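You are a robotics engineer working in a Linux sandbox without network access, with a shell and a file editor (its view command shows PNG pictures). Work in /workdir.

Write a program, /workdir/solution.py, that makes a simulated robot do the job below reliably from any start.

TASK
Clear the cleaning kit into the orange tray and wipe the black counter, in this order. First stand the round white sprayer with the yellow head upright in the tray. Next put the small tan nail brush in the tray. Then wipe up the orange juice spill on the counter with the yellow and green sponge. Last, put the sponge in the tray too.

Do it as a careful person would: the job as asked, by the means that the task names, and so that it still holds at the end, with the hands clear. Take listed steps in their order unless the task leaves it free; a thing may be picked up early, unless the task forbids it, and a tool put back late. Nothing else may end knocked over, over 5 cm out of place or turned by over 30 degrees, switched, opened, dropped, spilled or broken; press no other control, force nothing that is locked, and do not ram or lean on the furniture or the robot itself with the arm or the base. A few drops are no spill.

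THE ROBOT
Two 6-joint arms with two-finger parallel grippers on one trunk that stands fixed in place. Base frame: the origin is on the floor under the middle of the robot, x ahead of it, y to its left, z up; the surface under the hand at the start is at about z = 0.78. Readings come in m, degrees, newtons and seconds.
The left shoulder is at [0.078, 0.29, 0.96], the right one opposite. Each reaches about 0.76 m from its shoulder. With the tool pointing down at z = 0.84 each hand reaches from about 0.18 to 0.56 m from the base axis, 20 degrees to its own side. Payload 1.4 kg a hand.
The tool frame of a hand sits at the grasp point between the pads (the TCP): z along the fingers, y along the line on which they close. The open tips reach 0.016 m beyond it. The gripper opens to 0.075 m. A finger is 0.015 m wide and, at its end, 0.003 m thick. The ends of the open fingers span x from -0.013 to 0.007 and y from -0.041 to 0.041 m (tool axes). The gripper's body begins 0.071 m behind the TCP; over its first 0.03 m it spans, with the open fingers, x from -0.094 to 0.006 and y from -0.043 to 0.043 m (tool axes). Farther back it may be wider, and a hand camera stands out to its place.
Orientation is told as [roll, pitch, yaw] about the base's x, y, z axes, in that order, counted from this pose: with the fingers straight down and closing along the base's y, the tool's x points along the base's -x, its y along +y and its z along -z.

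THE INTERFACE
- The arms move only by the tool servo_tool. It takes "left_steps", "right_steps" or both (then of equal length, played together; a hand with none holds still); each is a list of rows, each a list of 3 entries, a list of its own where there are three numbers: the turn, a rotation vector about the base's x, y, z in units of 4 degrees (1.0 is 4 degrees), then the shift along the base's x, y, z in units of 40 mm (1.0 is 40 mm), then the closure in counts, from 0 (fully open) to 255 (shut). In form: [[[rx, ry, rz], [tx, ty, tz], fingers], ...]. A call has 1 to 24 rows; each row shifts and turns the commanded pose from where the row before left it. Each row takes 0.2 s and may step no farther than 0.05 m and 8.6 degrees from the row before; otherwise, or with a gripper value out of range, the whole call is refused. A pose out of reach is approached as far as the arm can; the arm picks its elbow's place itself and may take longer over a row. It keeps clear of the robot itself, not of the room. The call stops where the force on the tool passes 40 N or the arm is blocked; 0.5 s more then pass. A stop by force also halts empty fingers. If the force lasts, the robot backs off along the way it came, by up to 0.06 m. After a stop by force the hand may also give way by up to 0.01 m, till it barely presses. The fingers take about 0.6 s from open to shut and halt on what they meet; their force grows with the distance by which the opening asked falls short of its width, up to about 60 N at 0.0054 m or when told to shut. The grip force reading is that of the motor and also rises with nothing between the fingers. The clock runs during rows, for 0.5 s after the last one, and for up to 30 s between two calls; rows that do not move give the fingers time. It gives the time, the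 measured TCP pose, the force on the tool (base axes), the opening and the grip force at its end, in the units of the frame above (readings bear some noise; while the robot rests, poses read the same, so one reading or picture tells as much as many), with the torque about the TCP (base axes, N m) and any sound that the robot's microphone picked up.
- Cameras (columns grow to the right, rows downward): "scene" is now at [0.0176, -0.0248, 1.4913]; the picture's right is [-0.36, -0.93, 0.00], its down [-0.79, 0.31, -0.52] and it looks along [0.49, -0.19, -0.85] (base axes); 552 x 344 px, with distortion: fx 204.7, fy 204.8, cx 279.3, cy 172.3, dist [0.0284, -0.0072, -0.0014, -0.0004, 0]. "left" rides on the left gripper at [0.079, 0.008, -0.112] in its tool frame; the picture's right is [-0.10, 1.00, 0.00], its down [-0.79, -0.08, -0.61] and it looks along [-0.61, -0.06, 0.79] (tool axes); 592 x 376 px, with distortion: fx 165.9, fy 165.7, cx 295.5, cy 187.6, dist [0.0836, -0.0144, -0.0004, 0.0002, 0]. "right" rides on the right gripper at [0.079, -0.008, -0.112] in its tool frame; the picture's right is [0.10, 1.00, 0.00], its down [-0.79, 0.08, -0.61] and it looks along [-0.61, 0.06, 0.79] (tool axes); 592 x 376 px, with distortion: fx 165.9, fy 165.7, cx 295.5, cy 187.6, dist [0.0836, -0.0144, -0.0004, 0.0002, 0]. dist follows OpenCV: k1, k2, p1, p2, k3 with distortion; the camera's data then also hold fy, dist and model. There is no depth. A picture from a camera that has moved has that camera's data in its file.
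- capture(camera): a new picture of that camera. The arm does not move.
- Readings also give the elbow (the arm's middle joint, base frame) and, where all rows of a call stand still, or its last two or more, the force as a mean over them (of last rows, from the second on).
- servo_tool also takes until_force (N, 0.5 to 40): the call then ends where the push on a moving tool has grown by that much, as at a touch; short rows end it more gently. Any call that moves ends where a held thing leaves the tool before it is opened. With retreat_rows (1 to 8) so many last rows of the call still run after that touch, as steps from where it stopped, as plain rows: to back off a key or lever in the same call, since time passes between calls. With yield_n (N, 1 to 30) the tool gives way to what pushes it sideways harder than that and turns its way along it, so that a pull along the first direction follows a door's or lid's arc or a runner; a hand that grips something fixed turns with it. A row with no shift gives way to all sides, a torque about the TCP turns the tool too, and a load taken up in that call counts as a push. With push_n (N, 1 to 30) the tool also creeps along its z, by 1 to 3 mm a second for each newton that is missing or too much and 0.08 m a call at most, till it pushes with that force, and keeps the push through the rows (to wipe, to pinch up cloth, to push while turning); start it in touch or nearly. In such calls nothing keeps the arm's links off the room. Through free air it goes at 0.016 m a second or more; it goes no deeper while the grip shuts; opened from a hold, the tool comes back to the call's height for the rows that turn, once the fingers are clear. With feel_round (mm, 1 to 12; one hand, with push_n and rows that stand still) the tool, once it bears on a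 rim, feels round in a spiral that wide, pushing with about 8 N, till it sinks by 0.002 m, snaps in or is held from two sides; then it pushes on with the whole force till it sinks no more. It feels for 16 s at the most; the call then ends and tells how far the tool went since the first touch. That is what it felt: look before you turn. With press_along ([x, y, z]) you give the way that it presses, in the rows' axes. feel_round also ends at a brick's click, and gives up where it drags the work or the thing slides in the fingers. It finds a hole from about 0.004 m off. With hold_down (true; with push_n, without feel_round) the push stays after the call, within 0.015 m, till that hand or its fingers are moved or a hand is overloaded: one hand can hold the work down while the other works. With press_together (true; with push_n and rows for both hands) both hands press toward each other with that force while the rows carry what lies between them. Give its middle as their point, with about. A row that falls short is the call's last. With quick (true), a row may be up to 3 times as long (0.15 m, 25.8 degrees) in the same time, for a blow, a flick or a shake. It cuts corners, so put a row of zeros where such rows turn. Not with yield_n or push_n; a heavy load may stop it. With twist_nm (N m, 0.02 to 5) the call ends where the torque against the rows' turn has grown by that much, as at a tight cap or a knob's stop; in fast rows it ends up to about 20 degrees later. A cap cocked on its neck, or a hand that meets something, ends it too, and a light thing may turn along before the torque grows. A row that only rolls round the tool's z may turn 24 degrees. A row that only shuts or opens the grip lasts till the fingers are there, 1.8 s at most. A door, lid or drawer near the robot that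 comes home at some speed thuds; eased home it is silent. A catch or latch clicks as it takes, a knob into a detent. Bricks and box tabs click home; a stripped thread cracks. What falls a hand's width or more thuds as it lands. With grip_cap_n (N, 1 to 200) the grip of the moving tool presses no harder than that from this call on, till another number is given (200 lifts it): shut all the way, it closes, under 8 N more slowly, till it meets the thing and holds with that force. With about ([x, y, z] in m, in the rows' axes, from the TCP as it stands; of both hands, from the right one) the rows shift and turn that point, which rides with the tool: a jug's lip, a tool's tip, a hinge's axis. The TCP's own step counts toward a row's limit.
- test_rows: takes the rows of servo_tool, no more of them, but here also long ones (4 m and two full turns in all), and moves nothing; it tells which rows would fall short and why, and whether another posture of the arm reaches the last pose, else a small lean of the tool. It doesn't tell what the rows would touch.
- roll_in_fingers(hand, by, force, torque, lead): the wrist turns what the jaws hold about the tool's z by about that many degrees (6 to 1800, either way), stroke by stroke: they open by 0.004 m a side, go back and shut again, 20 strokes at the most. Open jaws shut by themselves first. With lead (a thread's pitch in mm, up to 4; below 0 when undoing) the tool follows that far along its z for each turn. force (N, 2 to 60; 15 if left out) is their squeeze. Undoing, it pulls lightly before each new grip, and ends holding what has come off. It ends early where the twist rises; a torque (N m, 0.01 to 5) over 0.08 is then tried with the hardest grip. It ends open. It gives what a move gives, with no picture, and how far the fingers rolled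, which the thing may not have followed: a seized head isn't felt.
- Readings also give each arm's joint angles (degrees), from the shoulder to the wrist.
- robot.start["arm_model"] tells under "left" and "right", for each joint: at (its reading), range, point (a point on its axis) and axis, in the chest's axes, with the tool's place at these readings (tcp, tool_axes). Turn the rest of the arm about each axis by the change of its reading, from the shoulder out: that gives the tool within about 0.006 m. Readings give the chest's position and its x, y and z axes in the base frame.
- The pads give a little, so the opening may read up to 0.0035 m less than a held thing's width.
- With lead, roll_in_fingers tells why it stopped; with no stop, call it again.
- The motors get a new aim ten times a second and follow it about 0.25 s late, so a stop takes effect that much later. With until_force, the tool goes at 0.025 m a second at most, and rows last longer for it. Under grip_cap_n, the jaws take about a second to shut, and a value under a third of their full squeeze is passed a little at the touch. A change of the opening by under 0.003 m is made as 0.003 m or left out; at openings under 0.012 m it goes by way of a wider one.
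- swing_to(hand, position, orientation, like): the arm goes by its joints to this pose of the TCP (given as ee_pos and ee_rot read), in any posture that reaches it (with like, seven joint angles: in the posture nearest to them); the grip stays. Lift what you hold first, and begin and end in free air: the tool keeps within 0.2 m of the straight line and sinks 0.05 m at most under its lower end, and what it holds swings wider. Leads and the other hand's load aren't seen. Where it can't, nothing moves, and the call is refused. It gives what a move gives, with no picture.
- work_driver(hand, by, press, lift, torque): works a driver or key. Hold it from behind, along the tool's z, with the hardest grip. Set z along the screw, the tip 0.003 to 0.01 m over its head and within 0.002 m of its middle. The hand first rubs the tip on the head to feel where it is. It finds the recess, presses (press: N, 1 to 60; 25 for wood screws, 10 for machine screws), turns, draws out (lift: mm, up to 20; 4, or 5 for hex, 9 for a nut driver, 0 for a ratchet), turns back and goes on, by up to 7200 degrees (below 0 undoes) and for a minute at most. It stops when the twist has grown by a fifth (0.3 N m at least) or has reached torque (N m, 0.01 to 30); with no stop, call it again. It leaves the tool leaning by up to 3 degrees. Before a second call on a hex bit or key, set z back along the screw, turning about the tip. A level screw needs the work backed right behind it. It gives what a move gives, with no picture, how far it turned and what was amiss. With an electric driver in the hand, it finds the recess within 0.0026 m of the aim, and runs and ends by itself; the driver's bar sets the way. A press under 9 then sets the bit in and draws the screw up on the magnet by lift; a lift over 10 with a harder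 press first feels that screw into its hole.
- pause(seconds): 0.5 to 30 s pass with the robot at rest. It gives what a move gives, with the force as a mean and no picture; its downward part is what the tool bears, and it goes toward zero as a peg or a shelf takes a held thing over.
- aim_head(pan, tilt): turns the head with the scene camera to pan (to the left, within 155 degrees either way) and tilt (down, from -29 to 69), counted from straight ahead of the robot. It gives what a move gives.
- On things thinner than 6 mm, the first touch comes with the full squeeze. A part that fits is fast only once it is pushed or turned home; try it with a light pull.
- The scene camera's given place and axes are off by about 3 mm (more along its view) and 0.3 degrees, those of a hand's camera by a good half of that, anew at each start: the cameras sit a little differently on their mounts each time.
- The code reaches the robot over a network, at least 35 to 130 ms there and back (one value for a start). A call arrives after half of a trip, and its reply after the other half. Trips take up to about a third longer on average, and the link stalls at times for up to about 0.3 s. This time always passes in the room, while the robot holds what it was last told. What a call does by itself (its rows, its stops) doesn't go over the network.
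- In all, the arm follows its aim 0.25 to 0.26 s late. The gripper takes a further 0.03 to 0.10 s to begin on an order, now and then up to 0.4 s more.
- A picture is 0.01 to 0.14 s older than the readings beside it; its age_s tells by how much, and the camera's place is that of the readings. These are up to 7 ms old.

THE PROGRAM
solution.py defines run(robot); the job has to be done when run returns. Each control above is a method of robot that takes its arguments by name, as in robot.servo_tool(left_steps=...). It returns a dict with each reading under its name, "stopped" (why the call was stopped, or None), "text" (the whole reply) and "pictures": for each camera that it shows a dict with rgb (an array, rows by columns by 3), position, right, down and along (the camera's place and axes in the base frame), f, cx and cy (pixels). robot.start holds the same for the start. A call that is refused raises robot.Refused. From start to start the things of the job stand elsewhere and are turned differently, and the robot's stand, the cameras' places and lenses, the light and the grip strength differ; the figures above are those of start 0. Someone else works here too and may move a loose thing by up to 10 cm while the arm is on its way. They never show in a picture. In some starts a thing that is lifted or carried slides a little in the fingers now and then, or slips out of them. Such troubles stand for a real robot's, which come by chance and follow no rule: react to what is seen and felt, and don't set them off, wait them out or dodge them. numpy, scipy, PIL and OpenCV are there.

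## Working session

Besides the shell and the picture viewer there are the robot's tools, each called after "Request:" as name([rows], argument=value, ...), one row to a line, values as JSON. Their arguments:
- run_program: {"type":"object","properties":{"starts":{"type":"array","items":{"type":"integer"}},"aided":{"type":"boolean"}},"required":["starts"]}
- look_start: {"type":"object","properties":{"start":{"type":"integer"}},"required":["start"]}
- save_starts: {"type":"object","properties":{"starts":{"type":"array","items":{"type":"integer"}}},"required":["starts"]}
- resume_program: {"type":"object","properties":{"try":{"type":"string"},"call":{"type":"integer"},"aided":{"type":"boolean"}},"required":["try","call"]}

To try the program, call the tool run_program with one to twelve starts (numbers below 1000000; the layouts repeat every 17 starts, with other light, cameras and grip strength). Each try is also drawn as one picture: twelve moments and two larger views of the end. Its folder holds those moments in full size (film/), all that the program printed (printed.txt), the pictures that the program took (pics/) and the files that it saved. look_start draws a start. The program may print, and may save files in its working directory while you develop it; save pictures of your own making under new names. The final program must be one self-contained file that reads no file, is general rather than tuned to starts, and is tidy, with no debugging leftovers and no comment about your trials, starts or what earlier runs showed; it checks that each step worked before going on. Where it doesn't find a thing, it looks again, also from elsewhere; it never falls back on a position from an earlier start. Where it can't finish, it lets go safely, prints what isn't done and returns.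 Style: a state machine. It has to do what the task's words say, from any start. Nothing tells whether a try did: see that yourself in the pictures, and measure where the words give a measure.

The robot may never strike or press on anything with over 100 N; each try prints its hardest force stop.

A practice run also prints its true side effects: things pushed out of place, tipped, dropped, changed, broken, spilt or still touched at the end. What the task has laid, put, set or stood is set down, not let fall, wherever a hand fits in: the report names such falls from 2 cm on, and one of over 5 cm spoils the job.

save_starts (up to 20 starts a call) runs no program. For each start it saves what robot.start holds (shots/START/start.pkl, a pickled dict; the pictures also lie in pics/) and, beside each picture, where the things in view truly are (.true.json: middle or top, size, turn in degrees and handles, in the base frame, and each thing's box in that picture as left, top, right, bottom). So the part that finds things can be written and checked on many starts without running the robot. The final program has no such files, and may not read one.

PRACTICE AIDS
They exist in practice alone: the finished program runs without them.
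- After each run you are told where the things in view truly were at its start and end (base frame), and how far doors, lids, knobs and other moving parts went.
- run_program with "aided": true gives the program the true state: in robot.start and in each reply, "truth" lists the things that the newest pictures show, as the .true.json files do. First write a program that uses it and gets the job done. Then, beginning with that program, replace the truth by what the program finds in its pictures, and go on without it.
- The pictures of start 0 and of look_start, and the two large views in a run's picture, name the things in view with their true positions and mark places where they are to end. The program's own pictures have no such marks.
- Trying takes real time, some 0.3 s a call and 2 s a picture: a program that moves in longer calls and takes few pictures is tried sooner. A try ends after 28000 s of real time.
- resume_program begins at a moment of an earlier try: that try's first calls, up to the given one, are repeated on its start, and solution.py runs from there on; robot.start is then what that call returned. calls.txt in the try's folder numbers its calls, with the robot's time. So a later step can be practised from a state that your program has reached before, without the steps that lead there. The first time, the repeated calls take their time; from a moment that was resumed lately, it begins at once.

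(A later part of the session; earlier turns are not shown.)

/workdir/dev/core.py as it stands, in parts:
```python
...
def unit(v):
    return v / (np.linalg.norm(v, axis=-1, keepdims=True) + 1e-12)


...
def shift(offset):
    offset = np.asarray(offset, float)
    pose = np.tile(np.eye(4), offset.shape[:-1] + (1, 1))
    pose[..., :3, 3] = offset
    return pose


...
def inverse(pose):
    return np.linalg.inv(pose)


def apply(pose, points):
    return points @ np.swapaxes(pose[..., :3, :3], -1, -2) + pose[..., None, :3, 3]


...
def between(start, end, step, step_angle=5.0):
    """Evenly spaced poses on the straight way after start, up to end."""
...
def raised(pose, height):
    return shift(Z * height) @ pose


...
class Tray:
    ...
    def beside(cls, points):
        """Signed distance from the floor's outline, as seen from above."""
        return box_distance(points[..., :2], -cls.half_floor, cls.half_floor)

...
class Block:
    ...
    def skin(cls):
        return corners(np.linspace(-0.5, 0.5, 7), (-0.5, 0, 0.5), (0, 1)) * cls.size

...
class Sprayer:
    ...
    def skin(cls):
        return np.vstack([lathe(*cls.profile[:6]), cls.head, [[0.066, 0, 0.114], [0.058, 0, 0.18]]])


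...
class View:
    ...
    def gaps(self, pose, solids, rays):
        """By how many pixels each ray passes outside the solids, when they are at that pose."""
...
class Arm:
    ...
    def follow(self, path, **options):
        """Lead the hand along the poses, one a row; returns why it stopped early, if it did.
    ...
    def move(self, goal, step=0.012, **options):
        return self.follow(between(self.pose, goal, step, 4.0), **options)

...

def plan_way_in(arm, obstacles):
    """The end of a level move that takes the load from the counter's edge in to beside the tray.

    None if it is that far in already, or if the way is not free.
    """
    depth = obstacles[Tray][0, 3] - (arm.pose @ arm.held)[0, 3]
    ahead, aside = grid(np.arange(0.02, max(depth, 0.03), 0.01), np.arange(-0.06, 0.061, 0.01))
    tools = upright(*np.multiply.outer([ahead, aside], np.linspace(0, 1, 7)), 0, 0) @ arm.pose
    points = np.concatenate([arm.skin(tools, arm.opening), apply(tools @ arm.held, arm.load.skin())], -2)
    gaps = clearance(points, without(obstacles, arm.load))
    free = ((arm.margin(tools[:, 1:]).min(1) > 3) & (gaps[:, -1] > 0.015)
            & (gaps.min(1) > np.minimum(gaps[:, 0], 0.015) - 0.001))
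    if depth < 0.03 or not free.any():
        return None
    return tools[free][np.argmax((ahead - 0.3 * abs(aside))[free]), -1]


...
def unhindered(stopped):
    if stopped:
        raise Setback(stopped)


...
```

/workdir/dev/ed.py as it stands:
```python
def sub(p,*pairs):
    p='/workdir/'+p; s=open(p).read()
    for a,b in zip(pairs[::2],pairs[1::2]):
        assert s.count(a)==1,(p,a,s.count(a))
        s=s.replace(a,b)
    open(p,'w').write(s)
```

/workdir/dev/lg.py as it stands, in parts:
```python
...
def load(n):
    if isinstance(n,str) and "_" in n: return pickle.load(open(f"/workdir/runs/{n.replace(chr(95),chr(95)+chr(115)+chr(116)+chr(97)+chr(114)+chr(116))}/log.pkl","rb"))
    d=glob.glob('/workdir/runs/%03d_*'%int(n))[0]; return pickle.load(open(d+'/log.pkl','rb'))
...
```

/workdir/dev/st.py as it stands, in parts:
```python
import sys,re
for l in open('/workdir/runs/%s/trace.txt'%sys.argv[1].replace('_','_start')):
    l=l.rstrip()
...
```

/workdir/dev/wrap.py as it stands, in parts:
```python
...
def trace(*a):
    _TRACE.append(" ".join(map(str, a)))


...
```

```bash
cd /workdir; cat src/60_job.py
```

```text
# ---------------------------------------------------------------- the job

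def unhindered(stopped):
    if stopped:
        raise Setback(stopped)


class Job:
    """The state machine: each state is a method that returns the next one.

    Each thing in turn:    survey -> choose -> calibrate (once an arm) -> reach -> grasp -> stow -> survey
    With the sponge:       grasp -> wipe <-> inspect -> stow
    A thing is not seen:   survey -> search -> choose or survey
    It lies badly:         reach -> nudge -> survey, or grasp -> set_aside -> survey
    It slides when lifted: grasp -> put_back -> survey
    After a setback:       recover -> set_aside or survey
    At the end:            finish, or give_up

    A step counts as done only when the next survey sees its result.
    """

    HEAD_POSES = ((0, 55), (25, 55), (-25, 55), (0, 42), (0, 66))   # pan and tilt
    PATIENCE = 12   # tries at one step
    MOST_WIPES, MOST_SEARCHES, MOST_NUDGES = 7, 3, 3

    def __init__(self, robot):
        self.robot = robot
        self.troubles = Setback, robot.Refused, ValueError, cv2.error   # the last two from a fit that fails
        self.arms = Arm(robot, "right"), Arm(robot, "left")
        self.head = None
        self.things, self.spill, self.clutter = {}, None, None
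        self.arm = self.kind = self.shape = self.grip = self.aim = self.fallen = None
        self.tries, self.wipes, self.searches, self.nudges = Counter(), 0, 0, 0
        self.vain_grips = []   # tool poses at which the fingers did not get hold

    def run(self):
        state, setbacks = self.survey, 0
        while state is not None:
            try:
                state = state()
            except self.troubles as setback:
                print(f"Setback in {state.__name__}: {setback}")
                setbacks += 1
                state = self.recover if setbacks < 2 * self.PATIENCE else self.give_up

    # What is known.

    def stowed(self, shape):
        return shape in self.things and in_tray(self.things[shape], self.things[Tray])

    def put_away(self, kind):
        """A thing that has slipped from the fingers into the tray still has to be set down there."""
        return self.stowed(kind) and kind is not self.fallen

    def as_it_lies(self, kind):
        return next((shape for shape in self.things if issubclass(shape, kind)), None)

    def wiped(self):
        return self.spill is not None and len(self.spill.juice) == 0

    def steps_left(self):
        """The steps that are not done, in their order, each with the thing that it takes."""
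        steps = (("stand the sprayer in the tray", Sprayer, self.put_away(Sprayer)),
                 ("put the nail brush in the tray", Brush, self.put_away(Brush)),
                 ("wipe up the juice", Sponge, self.wiped()),
                 ("put the sponge in the tray", Sponge, self.put_away(Sponge)))
        return [(words, shape) for words, shape, done in steps if not done]

    def sees_enough(self):
        """Whether all is done, or all that the next step takes has been found."""
        return all(self.as_it_lies(kind) and (kind is not Sponge or self.spill)
                   for _, kind in self.steps_left()[:1])

    def note(self, shape, pose):
        self.things[shape] = standing(pose, COUNTER + Tray.floor * in_tray(pose, self.things[Tray]))

    # Looking.

    def scene(self, head=HEAD_POSES[0]):
        if head != self.head:
            self.robot.aim_head(pan=head[0], tilt=head[1])
            self.head = head
        return View(self.robot.capture(camera="scene")["pictures"]["scene"])

    def take_stock(self, view):
        """Add what a view shows to the things that are known."""
        tray = self.things[Tray] if Tray in self.things else find_tray(view)
        if tray is None:
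            return
        self.things[Tray] = standing(tray)
        for kind in (Sprayer, Brush, Sponge):
            found = None if self.as_it_lies(kind) else find_either_way(view, kind, tray)
            if found and view.looks_down_on(found[1]):
                self.note(*found)

    def take_stock_of_spill(self, view):
        if self.wipes == 0:
            spill = Spill.find(view, self.things)
            if spill is not None:
                self.spill, self.clutter = spill, Clutter(view, self.things, spill)
        elif self.stowed(Sponge):
            self.spill.look_again(view, self.things, self.clutter)

    def look_closely(self):
        """The wanted thing's pose as the hand's camera sees it, height included."""
        view, last = self.arm.look(), self.things[self.shape]
        found = find_either_way(view, self.kind, self.things[Tray], last)
        if found is None:
            raise Setback(f"the {self.kind.name} is not where it was")
        del self.things[self.shape]
        self.shape, pose = found
        pose = aligned(pose, last) if self.shape.symmetric else pose
        self.note(self.shape, pose)
        return standing(pose, pose[2, 3])

    def check_load(self):
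        """See that the hand still holds its load, and how; returns the hand's view."""
        arm = self.arm
        if not arm.holds():
            raise Setback(f"the {arm.load.name} is not in the hand")
        view = arm.look()
        held = find_held(view, arm.load, arm.pose, arm.held) if arm.load is Sprayer else None
        if held is not None:
            arm.held = held
        return view

    def tray_has_moved(self):
        """Look at the tray past the arm; if it has been moved, what is in it has moved along."""
        last = self.things[Tray]
        tray = find_tray(self.scene(), last)
        if tray is None or not differ(last, aligned(tray, last), 0.012, 4):
            return False
        for shape in [Tray] + [shape for shape in (Sprayer, Brush, Sponge) if self.stowed(shape)]:
            self.things[shape] = aligned(tray, last) @ inverse(last) @ self.things[shape]
        return True

    # Moving.

    def obstacles(self):
        return self.things if self.clutter is None else {**self.things, self.clutter: np.eye(4)}

    def travel(self, arm, goal, lowest=0.0):
        unhindered(arm.follow(plan_route(arm, goal, without(self.obstacles(), arm.load), lowest)))

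    def park(self, arm):
        goal = shift([0.25, -0.46 * arm.sign, 1.03]) @ tool_turn(-40.0 * arm.sign, 12.0)
        if np.linalg.norm(place_of(goal - arm.pose)) > 0.05:
            self.travel(arm, goal, 0.0 if Sprayer in self.things else HIGH)

    def set_down(self, spot):
        """From above a spot, lower the load onto it, let go and draw the hand back."""
        arm, shape = self.arm, self.arm.load
        for height in (0.025, 0.012):
            if place_of(arm.pose @ arm.held - spot)[2] > height:
                unhindered(arm.move(raised(spot @ inverse(arm.held), height), 0.008))
                self.check_load()
        # From here on, a stop by force means that the load has touched down.
        tool = spot @ inverse(arm.held)
        height = np.clip(place_of(arm.pose - tool)[2], 0.006, 0.012)
        stopped = arm.settle(raised(tool, height)) or arm.move(raised(tool, -0.005), 0.004)
        if not arm.holds():
            raise Setback(stopped or f"the {shape.name} is not in the hand")
        rest, arm.load, self.things[shape] = arm.pose, None, spot
        if shape is Sponge:
            self.shed_sponge(rest)
        else:
            arm.set_fingers(shape.release_opening)
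        unhindered(arm.move(rest @ shape.approach))

    def shed_sponge(self, rest):
        """Open the fingers and see that the sponge stays behind, as it may cling to one of them."""
        arm, spot = self.arm, self.things[Sponge]
        for _ in range(3):
            arm.set_fingers(Sponge.size[1])
            arm.set_fingers(Sponge.release_opening, 2)
            unhindered(arm.move(rest @ shift(0.8 * place_of(Sponge.approach))))
            if sponge_lies_flat(arm.look(), spot):
                return
            unhindered(arm.move(rest))
            arm.set_fingers(0.8 * Sponge.size[1])
        raise Setback("the sponge clings to the fingers")

    # The states.

    def survey(self):
        """With the hands out of the way, see from the head how things stand."""
        for arm in self.arms:
            self.park(arm)
        self.things = {}
        for head in self.HEAD_POSES:
            view = self.scene(head)
            self.take_stock(view)
            self.take_stock_of_spill(view)
            if self.sees_enough():
                return self.choose
        return self.search

    def search(self):
        """Look with the hands' cameras for what the head does not see."""
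        for arm in self.arms if Tray in self.things else ():
            places = place_of(self.things[Tray]), place_of(arm.base) + 0.45 * X
            for tool in [tool for place in places for tool in plan_views(arm, place, self.things)]:
                if not self.sees_enough():
                    self.travel(arm, raised(tool, 0.03), HIGH)
                    self.take_stock(arm.look())
            self.park(arm)
        if self.sees_enough():
            return self.choose
        self.searches += 1
        return self.survey if self.searches < self.MOST_SEARCHES else self.give_up

    def choose(self):
        """Choose the next step and the arm for it."""
        if not self.steps_left():
            return self.finish
        step, self.kind = self.steps_left()[0]
        self.shape = self.as_it_lies(self.kind)
        self.tries[step] += 1
        able = [arm for arm in self.arms if plan_grips(arm, self.shape, self.things)]
        out_of_tries = self.tries[step] > self.PATIENCE
        if self.fallen is self.kind and self.stowed(self.kind) and (out_of_tries or not able):
            self.fallen = None
            return self.survey
        if out_of_tries:
            return self.give_up
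        place = place_of(self.things[self.shape])
        self.arm = min(able or self.arms, key=lambda arm: np.linalg.norm(place - place_of(arm.base)))
        return self.reach if self.arm.calibrated else self.calibrate

    def calibrate(self):
        """Find the arm's errors by looking at the tray from several sides."""
        arm, sightings = self.arm, []
        for tool in plan_views(arm, place_of(self.things[Tray]), self.things):
            self.travel(arm, tool)
            view = arm.look()
            sightings.extend((view, arm.read_pose, view.outline(patch))
                             for patch in blobs(view.mask("orange"), 500)[:1])
        if self.tray_has_moved():
            raise Setback("the tray has been moved")
        if not sightings or not arm.calibrate(sightings, self.things[Tray]):
            raise Setback(f"the {arm.side} hand's camera does not see the tray as it should")
        return self.reach

    def reach(self):
        """Bring the open hand to where it has the thing in close view."""
        arm = self.arm
        for _ in range(4):
            shape = self.shape
            arm.set_fingers(shape.approach_opening, 1)
            grips, expected = plan_grips(arm, shape, self.things), self.things[shape]
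            unsure = not grips or (self.nudges < self.MOST_NUDGES and is_unsure(arm, expected, grips[0]))
            loose = shape is not Sprayer and not self.stowed(shape)
            if unsure and loose and plan_nudge(arm, shape, expected, self.obstacles()):
                return self.nudge
            if not grips:
                raise Setback(f"the {shape.name} is out of reach")
            self.grip = next((grip for grip in grips if all(
                differ(expected @ grip, vain, 0.02, 8) for vain in self.vain_grips)), grips[0])
            self.travel(arm, raised(expected @ self.grip @ shape.approach, shape.headroom))
            self.aim = self.look_closely()
            if self.shape is shape and not differ(expected, self.aim, 0.025, 15):
                return self.grasp
        raise Setback(f"the {shape.name} does not stay in its place")

    def nudge(self):
        """Push a block with the fingertips to where it is easier to take."""
        arm, expected = self.arm, self.things[self.shape]
        views = plan_views(arm, place_of(expected), self.things, (0.9, 0.93, 0.96, 0.99))
        if not views:
            raise Setback(f"the {self.shape.name} cannot be seen from close by")
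        self.travel(arm, views[self.nudges % len(views)])
        self.nudges += 1
        pose = self.look_closely()
        if not differ(expected, pose, 0.02, 15):   # the two cameras disagree alike on the tray beside it
            self.things[Tray] = standing(shift(place_of(pose - expected)) @ self.things[Tray])
        stroke = plan_nudge(arm, self.shape, pose, self.obstacles())
        if stroke is None:
            raise Setback(f"the fingers cannot get behind the {self.shape.name}")
        start, end = stroke
        arm.set_fingers(0.0)
        self.travel(arm, start @ Block.approach)
        unhindered(arm.settle(start @ Block.approach) or arm.move(start, 0.008) or arm.move(end, 0.006))
        clear = between(end, start, 0.015)[0]
        unhindered(arm.move(clear) or arm.move(clear @ Block.approach))
        del self.things[self.shape]
        return self.survey

    def grasp(self):
        """Close in on the thing, looking on the way, take it and lift it."""
        arm, shape = self.arm, self.shape
        self.vain_grips.append(self.aim @ self.grip)
        for share in (1.0, 0.55) if shape.headroom else (0.55,):
            unhindered(arm.settle(self.aim @ self.grip @ shift(share * place_of(shape.approach))))
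            last, self.aim = self.aim, self.look_closely()
            if self.shape is not shape or differ(last, self.aim, 0.015, 20):
                raise Setback(f"the {shape.name} has been moved")
        tool = self.aim @ self.grip
        unhindered(arm.creep(tool @ shift(0.45 * place_of(shape.approach)), tool))
        arm.set_fingers(shape.grip_opening, 6)
        if not arm.holds():
            raise Setback(f"the fingers have missed the {shape.name}")
        self.vain_grips = []
        tool = inverse(self.aim) @ arm.pose
        centred = about(Z, -wrap(yaw_of(tool), 180)) @ shift(-Y * tool[1, 3]) @ tool
        arm.load, arm.held = shape, inverse(centred)
        unhindered(arm.move(raised(arm.pose, 0.025), 0.008))
        self.check_load()
        if differ(centred, inverse(arm.held), 0.008, 10):
            return self.put_back
        if shape.tumbled or (shape is Sponge and is_awkward(self.grip)):
            return self.set_aside
        return self.wipe if shape is Sponge and not self.wiped() else self.stow

    def put_back(self):
        """Lower a load that has slid in the fingers to where it stood, to take it anew."""
        print(f"The {self.shape.name} has slid in the fingers and is put back.")
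        self.set_down(self.things[self.shape])
        return self.survey

    def set_aside(self):
        """Set the load down on the counter, to turn it over or to take it with a better grip."""
        arm = self.arm
        spot = plan_counter_spot(arm, self.aim, self.things, self.clutter, self.spill)
        self.travel(arm, raised(spot @ inverse(arm.held), 0.03))
        self.set_down(spot)
        return self.survey

    def wipe(self):
        """Rub the sponge to and fro over the juice, harder each time that some is left."""
        arm, depth = self.arm, 0.008 + 0.003 * min(self.wipes, 3)
        self.wipes += 1
        strokes = plan_strokes(arm, self.spill.juice, self.things, self.clutter)
        if not strokes:
            raise Setback("the sponge cannot get at the juice")
        for ends in strokes:
            tools = ends @ inverse(arm.held)
            near, far = tools[np.argsort(np.linalg.norm(place_of(tools - arm.pose), axis=-1))]
            start = between(near, far, 0.02)[0]
            self.travel(arm, raised(start, 0.025))
            path = [arm.pose]
            for station in (start, far, near, between(near, far, 0.06)[0]):
                path.extend(between(path[-1], raised(station, -depth), 0.015))
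            path.extend(between(path[-1], raised(path[-1], 0.03 + depth), 0.01))
            unhindered(arm.follow(path[1:]))
            self.check_load()
        return self.inspect

    def inspect(self):
        """Hold the sponge aside and see whether any juice is left."""
        arm, eye = self.arm, place_of(self.scene().pose)
        self.travel(arm, plan_lookout(arm, eye, self.spill, self.things, self.clutter))
        things = {**self.things, Sponge: arm.pose @ arm.held}
        self.spill.look_again(self.scene(), things, self.clutter, for_drops=self.wipes < 3)
        return self.stow if self.wiped() or self.wipes >= self.MOST_WIPES else self.wipe

    def stow(self):
        """Carry the load to a free spot in the tray and set it down there."""
        arm, shape = self.arm, self.arm.load
        inside = None if self.stowed(shape) else plan_way_in(arm, self.obstacles())
        if inside is not None:
            unhindered(arm.move(inside))
        for _ in range(4):
            held, spot = arm.held, plan_spot(arm, shape, arm.held, self.things)
            if spot is None:
                raise Setback(f"held like this, the {shape.name} finds no room in the tray")
            self.travel(arm, raised(spot @ inverse(held), OVER_RIM))
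            self.check_load()
            if not self.tray_has_moved() and not differ(inverse(held), inverse(arm.held), 0.008, 6):
                self.fallen = None
                self.set_down(spot)
                return self.survey
        raise Setback(f"the {shape.name} does not stay as it is held")

    def recover(self):
        """Get the hand free and empty."""
        arm = self.arm
        if arm is None:
            return self.survey
        if arm.load and arm.holds():
            return self.set_aside
        if arm.load:
            self.things.pop(arm.load, None)
            self.fallen, arm.load = self.kind, None
        if arm.pose[2, 3] < 1.0:
            arm.set_fingers(self.kind.release_opening)
            arm.move(arm.pose_for(arm.nearest(arm.pose @ self.kind.approach)))
        return self.survey

    def give_up(self):
        """Lower what is still held till it rests, let go, and tell what is not done."""
        for arm in self.arms:
            try:
                if arm.load and arm.holds():
                    underside = apply(arm.pose @ arm.held, arm.load.skin())[:, 2].min()
                    arm.move(raised(arm.pose, COUNTER - underside), until_force=8)
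                    arm.set_fingers(arm.load.release_opening)
                    arm.move(arm.pose @ arm.load.approach)
                arm.load = None
                self.park(arm)
            except self.troubles as setback:
                print(f"The {arm.side} hand stays where it is: {setback}")
        print("Not done:", "; ".join(words for words, _ in self.steps_left()))

    def finish(self):
        print("Done: the counter is wiped and the kit is in the tray.")


def run(robot):
    Job(robot).run()
```

```bash
cd /workdir; cat dev/lg.py dev/wrap.py dev/x_wall.py dev/ed.py; ls dev runs | tail -150 | tr '\n' ' '
```

```text
import sys,glob,time; sys.path.insert(0,'/workdir/dev')
from core import *
import pickle
np.set_printoptions(precision=4,suppress=True,linewidth=190)
def load(n):
    if isinstance(n,str) and "_" in n: return pickle.load(open(f"/workdir/runs/{n.replace(chr(95),chr(95)+chr(115)+chr(116)+chr(97)+chr(114)+chr(116))}/log.pkl","rb"))
    d=glob.glob('/workdir/runs/%03d_*'%int(n))[0]; return pickle.load(open(d+'/log.pkl','rb'))
def view(log,i):
    name,kw,r=log[i]; c=kw['camera']; pic=r['pictures'][c]
    if c=='scene': return View(pic)
    V=View(pic,inverse(kw['cam'])@kw['hand'],kw['opening']); V.pose=kw['cam']; V.hand=kw['hand']; return V
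def pic(log,i,scale=1.,gamma=.7,crop=None):
    name,kw,r=log[i]; im=r['pictures'][kw['camera']]['rgb'][:,:,::-1]
    im=(255*np.clip(im/210.,0,1)**gamma).astype(np.uint8)
    im=cv2.resize(im,None,fx=scale,fy=scale,interpolation=cv2.INTER_CUBIC)
    return im
def draw(im,V,shape,pose,scale=1.,col=(0,255,0)):
    if pose is None: return im
    for solids in shape.parts.values():
        for s in solids:
            h=cv2.convexHull(((V.project(apply(pose,s))+.5)*scale-.5).astype(np.float32))
            cv2.polylines(im,[np.round(h*8).astype(np.int32)],True,col,1,cv2.LINE_AA,3)
    return im
def sheet(ims,cols=2,labels=None,name='a'):
    H=max(i.shape[0] for i in ims); W=max(i.shape[1] for i in ims); out=np.zeros((H*-(-len(ims)//cols),W*cols,3),np.uint8)
    for k,im in enumerate(ims):
        y,x=k//cols*H,k%cols*W; out[y:y+im.shape[0],x:x+im.shape[1]]=im
        if labels is not None: cv2.putText(out,str(labels[k]),(x+4,y+16),0,.55,(0,255,255),2)
    cv2.imwrite(f'/workdir/viz/{name}.png',out)
def top(log,i,c=(.42,.22),half=.14,px=.0008,gain=150.,gamma=.7,V=None):
    V=V or view(log,i); name,kw,r=log[i]; im=r['pictures'][kw['camera']]['rgb'][:,:,::-1]
    a=np.arange(half,-half,-px); Yy,Xx=np.meshgrid(a+c[1],a+c[0]); P=np.stack([Xx,Yy,Xx*0+COUNTER],-1)
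    u=V.project(P.reshape(-1,3)).reshape(*Xx.shape,2).astype(np.float32)
    o=cv2.remap(im,u[...,0],u[...,1],cv2.INTER_CUBIC); o=(255*np.clip(o/gain,0,1)**gamma).astype(np.uint8)
    for x in np.arange(-1,1,.05):
        for y in np.arange(-1,1,.05):
            cv2.circle(o,(int(round((c[1]+half-y)/px)),int(round((c[0]+half-x)/px))),1,(0,255,0) if round(x*20)%2 or round(y*20)%2 else (0,0,255),-1)
    return o
if __name__=='__main__':
    log=load(sys.argv[1]); ids=[int(a) for a in sys.argv[2:]]
    sheet([pic(log,i) for i in ids],2 if len(ids)<7 else 3,ids)
def scatter(x,y,c,step,size=440):
    im=np.full((size,size,3),255,np.uint8); x=np.asarray(x); y=np.asarray(y)
    lo=np.array([x.min(),y.min()])-step/2; s=(size-40)/(max(np.ptp(x),np.ptp(y))+step)
    px=lambda a,b:(int(35+(a-lo[0])*s),int(size-20-(b-lo[1])*s))
    for v in np.arange(-2,2,step):
        if lo[0]<v<lo[0]+size/s: cv2.line(im,px(v,lo[1]),px(v,lo[1]+size/s),(220,)*3); cv2.putText(im,'%.2f'%v,(px(v,0)[0]-12,size-5),0,.33,(0,0,0))
        if lo[1]<v<lo[1]+size/s: cv2.line(im,px(lo[0],v),px(lo[0]+size/s,v),(220,)*3); cv2.putText(im,'%.2f'%v,(1,px(0,v)[1]+3),0,.33,(0,0,0))
    col=cv2.applyColorMap((255*(c-c.min())/(np.ptp(c)+1e-9)).astype(np.uint8)[:,None],cv2.COLORMAP_JET)[:,0]
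    for a,b,k in zip(x,y,col): cv2.circle(im,px(a,b),2,k.tolist(),-1)
    cv2.putText(im,'c %.2f..%.2f'%(c.min(),c.max()),(300,14),0,.4,(0,0,0))
    return im


# ================================================================ DEV WRAPPER
import pickle, traceback, time
np.set_printoptions(precision=4, suppress=True, linewidth=200)
_TRACE = []


def trace(*a):
    _TRACE.append(" ".join(map(str, a)))


class Logged:
    def __init__(self, robot):
        self._robot, self.start, self.Refused = robot, robot.start, robot.Refused
        self.log = [("start", {}, robot.start)]

    def __getattr__(self, name):
        def call(**kw):
            reply = getattr(self._robot, name)(**kw)
            self.log.append((name, kw, reply))
            n = len(self.log) - 1
            if name == "capture":
                trace(f"  #{n} capture {kw['camera']}")
            else:
                side = "left" if "left_steps" in kw else "right" if "right_steps" in kw else kw.get("hand", "left")
                extra = [l for l in reply["text"].split("\n") if not any(l.startswith(k) for k in ("time_s", "left_", "right_", "chest", "head")) and "joints allow" not in l]
                opts = {k: v for k, v in kw.items() if not k.endswith("steps")}
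                trace(f"  #{n} t{reply.get('time_s')} {name[:5]} {side[0]} x{len(kw.get(side + '_steps', []))} {opts or ''}", *(reply.get(side + k) for k in ("_ee_pos", "_ee_rot", "_wrist_force", "_opening", "_grip_force")), reply.get("stopped") or "", extra or "")
            return reply
        return call


def _wrapped(inner):
    def run(robot):
        logged = Logged(robot)
        try:
            inner(logged)
        except Exception:
            print(traceback.format_exc())
        finally:
            trace("cpu", time.process_time())
            pickle.dump(logged.log, open("log.pkl", "wb"))
            open("trace.txt", "w").write("\n".join(_TRACE) + "\n")
    return run


if "run" in globals():
    run = _wrapped(run)


_look = Arm.look


def _logged_look(self):
    view = _look(self)
    log = getattr(self.robot, "log", None)
    if log is not None:
        log[-1][1].update(cam=view.pose.copy(), hand=self.pose, opening=self.opening, errors=(self.joint_error, self.base_error), load=self.load and self.load.__name__, held=getattr(self, "held", None))
    return view


Arm.look = _logged_look


def tilt_of(pose):
    return np.degrees(np.arccos(np.clip(pose[..., 2, 2], -1, 1)))


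def _short(p):
    return None if p is None else "(%.3f %.3f %.3f y%.0f t%.0f)" % (*place_of(p), yaw_of(p), tilt_of(p))


def _state(name):
    inner = getattr(Job, name)

    def state(self):
        log = self.robot.log
        snap = dict(things={k.__name__: v for k, v in self.things.items()}, shape=self.shape and self.shape.__name__, grip=self.grip, aim=self.aim, side=self.arm and self.arm.side,
                    arms={a.side: dict(joint_error=a.joint_error, base_error=a.base_error, closure=a.closure, load=a.load and a.load.__name__, held=a.held, calibrated=a.calibrated, read_pose=a.read_pose, opening=a.opening, grip_force=a.grip_force) for a in self.arms},
                    spill=self.spill and dict(vars(self.spill)), clutter=self.clutter and dict(vars(self.clutter)))
        log[-1][1].setdefault("states", []).append((name, snap))
        trace("STATE", name, snap["shape"], {k: _short(v) for k, v in snap["things"].items()}, "juice", self.spill and len(self.spill.juice), "cpu %.1f" % time.process_time())
        try:
            return inner(self)
        except Setback as e:
            trace("SETBACK", e)
            raise
    state.__name__ = name
    setattr(Job, name, state)


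for _n in "survey search choose nudge calibrate reach grasp put_back set_aside wipe inspect stow recover give_up finish right_it".split():
    if hasattr(Job, _n):
        _state(_n)


def _traced(owner, name, show):
    inner = owner[name] if isinstance(owner, dict) else getattr(owner, name)

    def f(*a, **k):
        out = inner(*a, **k)
        trace("   ", name, show(out, *a))
        return out
    if isinstance(owner, dict):
        owner[name] = f
    else:
        setattr(owner, name, f)


_traced(globals(), "find_held", lambda o, v, s, t, h: None if o is None else difference(inverse(h), inverse(o)))
_traced(globals(), "plan_spot", lambda o, *a: _short(o))
_traced(globals(), "plan_counter_spot", lambda o, *a: _short(o))
_traced(globals(), "plan_strokes", lambda o, *a: [[_short(e) for e in s] for s in o])
_traced(globals(), "plan_grips", lambda o, *a: o and "lean %.0f roll %.0f yaw %.0f" % (*np.degrees(np.arcsin(o[0][:2, 2])), yaw_of(o[0])))
_traced(globals(), "find_tray", lambda o, *a: _short(o))
_traced(globals(), "sponge_lies_flat", lambda o, *a: o)
_traced(globals(), "plan_nudge", lambda o, *a: o and [_short(p) for p in o])
_traced(Job, "look_closely", lambda o, j: j.shape.__name__ + _short(o))
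_traced(Arm, "calibrate", lambda o, a, *r: (o, a.joint_error, a.base_error))


_settle = Arm.settle


def _logged_settle(self, goal, *a, **k):
    _GOAL.append(goal)
    try:
        return _settle(self, goal, *a, **k)
    finally:
        _GOAL.pop()


_GOAL = []
Arm.settle = _logged_settle
_move = Arm.move


def _logged_move(self, goal, *a, **k):
    out = _move(self, goal, *a, **k)
    _TRACE[-1] += " err " + " ".join("%.1f" % v for v in 1000 * place_of(inverse(goal) @ self.pose))
    return out


Arm.move = _logged_move
_creep = Arm.creep


def _looking_creep(self, *a, **k):
    out = _creep(self, *a, **k)
    self.look()
    return out


Arm.creep = _looking_creep

_stow, _wipe = Job.stow, Job.wipe
_rng = np.random.default_rng()
_done = set()


def _to_wall(self):
    arm, shape, tray = self.arm, self.arm.load, self.things[Tray]
    _done.add(shape)
    if self.stowed(shape):
        return None
    k = max(range(4), key=lambda k: (tray @ about(Z, 90.0 * k))[1, 1])
    frame = tray @ about(Z, 90.0 * k)
    half = Tray.half_floor[1 - k % 2] + Tray.brim
    gap, along = _rng.uniform(-0.008, 0.008), _rng.uniform(-0.02, 0.04)
    spot = aligned(frame @ upright(along, half + 0.035 + shape.size[1] / 2, 0, _rng.uniform(-8, 8)), arm.pose @ arm.held)
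    self.travel(arm, raised(spot @ inverse(arm.held), 0.03))
    self.set_down(spot)
    arm.set_fingers(0.03)
    tip = lambda y: frame @ shift([along, half + y + shape.size[1], 0.008]) @ tool_turn(0.0, 15.0) @ shift([0, 0, -0.016])
    self.travel(arm, tip(0.08) @ shape.approach)
    arm.move(tip(0.08)); arm.move(tip(gap + 0.024), 0.006); arm.move(tip(0.05)); arm.move(tip(0.05) @ shape.approach)
    print("scenario", shape.name, "gap %.3f along %.3f" % (gap, along))
    del self.things[shape]
    return self.survey


def stow(self):
    return (self.arm.load in (Brush, Sponge) and self.arm.load not in _done and _to_wall(self)) or _stow(self)


Job.stow = stow
def sub(p,*pairs):
    p='/workdir/'+p; s=open(p).read()
    for a,b in zip(pairs[::2],pairs[1::2]):
        assert s.count(a)==1,(p,a,s.count(a))
        s=s.replace(a,b)
    open(p,'w').write(s)
019_start19 020_start17 020_start20 020_start21 020_start22 020_start23 020_start25 020_start27 020_start33 020_start36 020_start53 021_start1001 021_start10010 021_start11011 021_start12012 021_start2002 021_start3003 021_start4004 021_start5005 021_start6006 021_start7007 021_start8008 021_start9009 022_start3003 023_start3003 024_start3003 025_start3003 026_start3003 027_start31001 027_start31002 027_start31003 027_start31004 027_start31005 027_start31006 027_start31007 027_start31008 027_start31009 027_start31010 027_start31011 027_start31012 028_start12012 028_start3003 028_start31004 028_start31009 028_start6006 029_start41 029_start44 030_start2 031_start42001 031_start42002 031_start42003 031_start42004 031_start42005 031_start42006 031_start42007 031_start42008 031_start42009 031_start42010 031_start42011 031_start42012 032_start53001 032_start53002 032_start53003 032_start53004 032_start53005 032_start53006 032_start53007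 032_start53008 032_start53009 032_start53010 032_start53011 032_start53012 033_start64000 033_start64001 033_start64002 033_start64003 033_start64004 033_start64005 033_start64006 033_start64007 033_start64008 033_start64009 033_start64010 033_start64011 034_start75011 034_start75012 034_start75013 034_start75014 034_start75028 034_start75029 034_start75030 034_start75031 034_start75045 034_start75046 034_start75047 034_start75048 035_start75031 035_start86000 035_start86001 035_start86002 035_start86003 035_start86004 035_start86005 035_start86006 035_start86007 035_start86008 035_start86009 035_start86010 036_start7 037_start86010 037_start86011 037_start86012 037_start86013 037_start86014 037_start86015 037_start86016 037_start86017 037_start86018 037_start86019 037_start86027 037_start86044 038_start86044 039_start97000 039_start97001 039_start97002 039_start97003 039_start97004 039_start97005 039_start97006 039_start97007 039_start97008 039_start97009 039_start97010 039_start97011 040_start97000 041_start0 041_start13 041_start15 041_start16 041_start2 041_start6 042_start0 042_start11 042_start13 042_start15 042_start16 042_start2 042_start5 042_start6 043_start97000 
```

```bash
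cd /workdir; cp -r src /tmp/src_before_lift; python3 - <<'E'
import sys; sys.path.insert(0,'dev')
from ed import sub
sub('src/50_plans.py',
'''def plan_way_in(arm, obstacles):
''','''def plan_lift(arm, tray):
    """The way on which the hand just lifts its load, first drawing it out from under the tray's rim."""
    points = apply(inverse(tray) @ arm.pose @ arm.held, arm.load.skin())
    nearest = min(points[points[:, 2] < Tray.rim, :2], key=Tray.beside)
    outward = tray[:3, :2] @ unit(nearest - np.clip(nearest, -Tray.half_floor, Tray.half_floor))
    clear = shift(outward * max(Tray.brim + 0.012 - Tray.beside(nearest), 0) + 0.007 * Z) @ arm.pose
    return [*between(arm.pose, clear, 0.008), *between(clear, raised(clear, 0.018), 0.008)]


def plan_way_in(arm, obstacles):
''',
'np.minimum(gaps[:, 0], 0.015) - 0.001','np.clip(gaps[:, 0], 0.006, 0.015) - 0.001')
sub('src/60_job.py','unhindered(arm.move(raised(arm.pose, 0.025), 0.008))','unhindered(arm.follow(plan_lift(arm, self.things[Tray])))')
E
python3 dev/build.py core
cat > dev/t80.py <<'E'
# collect hand/head captures in which a block lies near the tray
from lg import *
import core, re, os
def cases(run):
    log=load(run); d='/workdir/runs/'+run.replace('_','_start')
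    snap=None; st=None
    for i,(name,kw,r) in enumerate(log):
        if name=='capture' and snap is not None:
            yield i,st,snap,kw
        for n,s in kw.get('states',[]): st,snap=n,s
if __name__=='__main__':
  for run in sys.argv[1:]:
    lines=open('/workdir/runs/'+run.replace('_','_start')+'/trace.txt').read().split('\n')
    for i,st,snap,kw in cases(run):
        if kw['camera']=='scene' or st not in('reach','grasp','nudge') or kw['load']: continue
        sh=snap['shape']; T=snap['things']
        if sh not in T or sh=='Sprayer': continue
        shape=getattr(core,sh); gap=Tray.beside(apply(inverse(T['Tray'])@T[sh],shape.skin())).min()-Tray.brim
        k=[n for n,l in enumerate(lines) if l.startswith(f'  #{i} capture')][0]
        nxt=lines[k+1].strip()
        if ('look_closely' in nxt or 'SETBACK' in nxt) and (gap<0.03 or 'SETBACK' in nxt): print(run,i,st,sh,'gap %.3f'%gap,nxt[:90])
E
cd dev; python3 t80.py 039_97000 040_97000 041_0 041_13 041_15 041_16 041_2 041_6 042_0 042_11 042_13 042_15 042_16 042_2 042_5 042_6
```

```text
040_97000 11 nudge Brush gap -0.004 look_closely Brush(0.351 0.133 0.783 y14 t0)
040_97000 22 nudge Brush gap 0.013 look_closely Brush(0.375 0.156 0.784 y7 t0)
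041_0 80 nudge Brush gap 0.006 look_closely BrushOnBack(0.472 0.054 0.780 y19 t0)
041_0 88 nudge Brush gap 0.004 look_closely BrushOnBack(0.479 0.057 0.780 y20 t0)
041_0 96 nudge Brush gap 0.004 look_closely Brush(0.452 0.075 0.773 y6 t0)
041_0 107 nudge Brush gap 0.010 look_closely BrushOnSide(0.487 0.075 0.780 y3 t0)
041_0 117 reach Brush gap 0.016 look_closely Brush(0.510 0.101 0.779 y165 t0)
041_0 119 grasp Brush gap 0.014 look_closely Brush(0.511 0.103 0.777 y165 t0)
041_0 219 nudge Sponge gap 0.007 SETBACK the sponge is not where it was
041_0 227 nudge Sponge gap 0.007 look_closely Sponge(0.454 0.094 0.776 y8 t0)
041_0 237 reach Sponge gap 0.012 look_closely Sponge(0.484 0.109 0.783 y169 t0)
041_0 239 grasp Sponge gap 0.013 look_closely Sponge(0.485 0.110 0.781 y169 t0)
041_13 86 nudge BrushOnSide gap 0.011 SETBACK the nail brush is not where it was
041_13 97 nudge BrushOnSide gap -0.001 look_closely BrushOnBack(0.556 0.165 0.780 y5 t0)
041_13 185 nudge Sponge gap -0.005 look_closely Sponge(0.499 0.189 0.783 y3 t0)
041_13 198 nudge Sponge gap -0.005 look_closely Sponge(0.538 0.186 0.782 y12 t0)
041_13 210 nudge Sponge gap 0.002 look_closely Sponge(0.584 0.191 0.783 y11 t0)
041_15 106 nudge Brush gap 0.016 look_closely Brush(0.407 0.145 0.774 y11 t0)
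041_15 117 nudge Brush gap 0.011 look_closely BrushOnBack(0.473 0.126 0.780 y16 t0)
041_15 128 nudge Brush gap 0.006 look_closely Brush(0.520 0.135 0.777 y14 t0)
041_15 138 reach Brush gap 0.028 look_closely Brush(0.496 0.162 0.776 y21 t0)
041_15 140 grasp Brush gap 0.022 look_closely Brush(0.496 0.161 0.777 y20 t0)
041_15 169 nudge Brush gap 0.015 look_closely Brush(0.462 0.133 0.779 y-178 t0)
041_15 179 reach Brush gap 0.010 look_closely Brush(0.417 0.139 0.778 y18 t0)
041_15 181 grasp Brush gap 0.001 look_closely Brush(0.418 0.137 0.780 y18 t0)
041_15 253 reach Sponge gap 0.013 look_closely Sponge(0.460 0.150 0.781 y6 t0)
041_15 255 grasp Sponge gap 0.007 look_closely Sponge(0.462 0.147 0.778 y5 t0)
041_16 50 reach Brush gap 0.025 look_closely Brush(0.366 0.177 0.779 y137 t0)
041_16 52 grasp Brush gap 0.026 look_closely Brush(0.366 0.177 0.779 y137 t0)
041_16 83 nudge BrushOnSide gap 0.008 look_closely BrushOnSide(0.464 0.135 0.780 y179 t0)
041_16 97 nudge BrushOnSide gap 0.001 look_closely BrushOnBack(0.505 0.108 0.780 y-174 t0)
041_16 109 nudge BrushOnSide gap 0.009 look_closely BrushOnBack(0.505 0.106 0.780 y-173 t0)
041_16 120 nudge BrushOnSide gap 0.009 look_closely BrushOnBack(0.506 0.104 0.780 y-171 t0)
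041_16 128 nudge BrushOnSide gap 0.009 look_closely BrushOnBack(0.514 0.101 0.780 y-167 t0)
041_16 136 nudge BrushOnSide gap 0.009 look_closely BrushOnBack(0.505 0.103 0.780 y-165 t0)
041_16 144 nudge BrushOnSide gap 0.008 look_closely BrushOnBack(0.497 0.105 0.780 y-167 t0)
041_16 152 nudge BrushOnSide gap 0.008 look_closely BrushOnBack(0.506 0.103 0.780 y-168 t0)
041_16 160 nudge BrushOnSide gap 0.008 look_closely BrushOnBack(0.509 0.102 0.780 y-167 t0)
041_16 168 nudge BrushOnSide gap 0.009 look_closely BrushOnBack(0.505 0.103 0.780 y-167 t0)
041_16 176 nudge BrushOnSide gap 0.009 look_closely BrushOnBack(0.505 0.103 0.780 y-167 t0)
041_2 81 nudge Brush gap 0.015 look_closely Brush(0.482 0.145 0.777 y5 t0)
041_2 92 nudge Brush gap 0.017 look_closely Brush(0.507 0.145 0.774 y177 t0)
041_2 102 reach Brush gap 0.022 look_closely Brush(0.543 0.150 0.776 y161 t0)
041_2 104 grasp Brush gap 0.019 look_closely Brush(0.543 0.151 0.776 y162 t0)
041_2 193 nudge Sponge gap 0.003 SETBACK the sponge is not where it was
041_2 201 nudge Sponge gap 0.003 look_closely SpongeOnSide(0.465 0.165 0.780 y5 t0)
041_2 211 reach Sponge gap 0.003 look_closely Sponge(0.487 0.154 0.778 y162 t0)
041_2 214 grasp Sponge gap -0.001 look_closely Sponge(0.488 0.152 0.777 y162 t0)
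041_6 81 nudge BrushOnSide gap -0.007 look_closely Brush(0.358 0.220 0.780 y9 t0)
041_6 92 nudge BrushOnSide gap 0.006 SETBACK the nail brush is not where it was
041_6 100 nudge BrushOnSide gap 0.006 SETBACK the nail brush is not where it was
041_6 108 nudge BrushOnSide gap 0.006 SETBACK the nail brush is not where it was
041_6 116 nudge BrushOnSide gap 0.006 SETBACK the nail brush is not where it was
041_6 124 nudge BrushOnSide gap 0.007 SETBACK the nail brush is not where it was
041_6 132 nudge BrushOnSide gap 0.006 SETBACK the nail brush is not where it was
041_6 140 nudge BrushOnSide gap 0.007 SETBACK the nail brush is not where it was
041_6 148 nudge BrushOnSide gap 0.008 SETBACK the nail brush is not where it was
041_6 156 nudge BrushOnSide gap 0.007 SETBACK the nail brush is not where it was
041_6 164 nudge BrushOnSide gap 0.007 SETBACK the nail brush is not where it was
042_0 79 nudge Brush gap 0.001 look_closely Brush(0.428 0.070 0.776 y6 t0)
042_0 195 nudge Sponge gap 0.006 look_closely Sponge(0.472 0.095 0.783 y7 t0)
042_0 206 reach Sponge gap 0.006 look_closely Sponge(0.499 0.104 0.783 y166 t0)
042_0 208 grasp Sponge gap 0.005 look_closely Sponge(0.499 0.105 0.783 y166 t0)
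042_0 235 reach Sponge gap 0.013 look_closely Sponge(0.459 0.123 0.783 y74 t0)
042_0 237 grasp Sponge gap 0.016 look_closely Sponge(0.459 0.122 0.783 y75 t0)
042_11 82 nudge BrushOnSide gap 0.015 look_closely Brush(0.454 0.125 0.775 y-179 t0)
042_11 93 nudge Brush gap 0.016 look_closely Brush(0.492 0.137 0.775 y164 t0)
042_11 116 reach Brush gap 0.020 look_closely Brush(0.523 0.147 0.774 y132 t0)
042_11 118 grasp Brush gap 0.021 SETBACK the nail brush is not where it was
042_11 125 reach Brush gap 0.020 look_closely Brush(0.520 0.150 0.776 y131 t0)
042_11 127 grasp Brush gap 0.020 SETBACK the nail brush is not where it was
042_11 155 reach Brush gap 0.020 look_closely BrushOnBack(0.575 0.087 0.780 y139 t0)
042_11 158 reach Brush gap 0.020 look_closely Brush(0.523 0.146 0.776 y130 t0)
042_13 80 nudge Brush gap 0.003 look_closely Brush(0.487 0.190 0.777 y2 t0)
042_13 200 reach Sponge gap 0.004 look_closely Sponge(0.476 0.195 0.780 y5 t0)
042_13 203 nudge Sponge gap -0.005 SETBACK the sponge is not where it was
042_13 238 nudge Sponge gap 0.001 SETBACK the sponge is not where it was
042_13 277 nudge Sponge gap -0.003 look_closely Sponge(0.472 0.197 0.787 y5 t0)
042_13 321 nudge Sponge gap -0.012 SETBACK the sponge is not where it was
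042_13 360 nudge Sponge gap -0.014 SETBACK the sponge is not where it was
042_13 436 nudge Sponge gap -0.012 SETBACK the sponge is not where it was
042_15 81 nudge Brush gap 0.011 look_closely Brush(0.429 0.136 0.780 y3 t0)
042_15 92 nudge Brush gap 0.004 look_closely Brush(0.402 0.135 0.776 y13 t0)
042_15 103 nudge Brush gap -0.001 look_closely Brush(0.441 0.131 0.774 y-163 t0)
042_15 114 nudge Brush gap -0.001 look_closely Brush(0.482 0.137 0.777 y22 t0)
042_15 125 reach Brush gap 0.007 look_closely Brush(0.447 0.153 0.775 y54 t0)
042_15 127 grasp Brush gap -0.001 look_closely Brush(0.448 0.152 0.775 y54 t0)
042_16 50 reach Brush gap 0.025 look_closely Brush(0.366 0.177 0.779 y137 t0)
042_16 52 grasp Brush gap 0.026 look_closely Brush(0.365 0.177 0.779 y137 t0)
042_16 82 nudge BrushOnSide gap 0.002 look_closely Brush(0.466 0.122 0.777 y-178 t0)
042_16 97 nudge BrushOnSide gap 0.003 look_closely BrushOnSide(0.480 0.134 0.780 y178 t0)
042_16 136 nudge BrushOnSide gap 0.012 look_closely BrushOnSide(0.484 0.134 0.780 y-176 t0)
042_16 175 nudge BrushOnSide gap 0.014 look_closely Brush(0.483 0.119 0.775 y-178 t0)
042_16 219 nudge BrushOnSide gap -0.006 look_closely BrushOnSide(0.483 0.127 0.780 y-173 t0)
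042_16 261 reach Brush gap 0.043 SETBACK the nail brush is not where it was
042_16 299 reach Brush gap 0.043 SETBACK the nail brush is not where it was
042_16 324 reach Brush gap 0.054 SETBACK the nail brush is not where it was
042_16 361 reach Brush gap 0.043 SETBACK the nail brush is not where it was
042_16 386 reach Brush gap 0.054 SETBACK the nail brush is not where it was
042_2 80 nudge Brush gap 0.006 look_closely Brush(0.446 0.136 0.779 y2 t0)
042_2 91 nudge Brush gap 0.002 look_closely Brush(0.465 0.134 0.775 y2 t0)
042_2 103 nudge Brush gap 0.003 look_closely Brush(0.480 0.133 0.780 y-174 t0)
042_2 114 nudge BrushOnSide gap -0.005 look_closely Brush(0.524 0.123 0.777 y8 t0)
042_2 130 nudge BrushOnSide gap 0.013 look_closely Brush(0.562 0.130 0.780 y-176 t0)
042_2 218 nudge Sponge gap -0.002 look_closely Sponge(0.461 0.141 0.784 y11 t0)
042_2 230 nudge Sponge gap -0.008 look_closely Sponge(0.503 0.148 0.786 y20 t0)
042_2 241 reach Sponge gap 0.002 look_closely Sponge(0.543 0.156 0.784 y15 t0)
042_2 244 grasp Sponge gap -0.000 look_closely Sponge(0.543 0.155 0.783 y15 t0)
042_5 93 reach Brush gap -0.009 look_closely Brush(0.309 0.096 0.778 y126 t0)
042_5 95 grasp Brush gap -0.007 look_closely Brush(0.309 0.096 0.778 y126 t0)
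042_5 207 nudge Sponge gap 0.008 look_closely Sponge(0.572 0.096 0.780 y151 t0)
042_5 220 reach Sponge gap 0.025 look_closely Sponge(0.530 0.145 0.783 y167 t0)
042_5 222 grasp Sponge gap 0.022 look_closely Sponge(0.530 0.145 0.782 y167 t0)
042_6 81 nudge BrushOnSide gap 0.013 look_closely Brush(0.366 0.223 0.776 y-171 t0)
042_6 92 nudge BrushOnSide gap 0.012 look_closely Brush(0.337 0.221 0.778 y-162 t0)
042_6 103 nudge BrushOnSide gap 0.020 look_closely BrushOnSide(0.397 0.238 0.780 y-174 t0)
042_6 114 nudge BrushOnSide gap 0.018 look_closely Brush(0.382 0.221 0.775 y-153 t0)
042_6 128 nudge BrushOnSide gap -0.006 look_closely Brush(0.445 0.230 0.776 y26 t0)
042_6 141 reach Brush gap -0.010 SETBACK the nail brush is not where it was
042_6 148 reach Brush gap -0.010 SETBACK the nail brush is not where it was
042_6 155 reach Brush gap -0.010 look_closely Brush(0.430 0.245 0.780 y53 t0)
042_6 157 grasp Brush gap -0.008 SETBACK the nail brush is not where it was
042_6 164 reach Brush gap -0.011 look_closely Brush(0.433 0.246 0.780 y53 t0)
042_6 166 grasp Brush gap -0.007 SETBACK the nail brush is not where it was
042_6 173 reach Brush gap -0.010 look_closely Brush(0.429 0.245 0.780 y53 t0)
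042_6 175 grasp Brush gap -0.008 SETBACK the nail brush is not where it was
042_6 182 reach Brush gap -0.010 SETBACK the nail brush is not where it was
```

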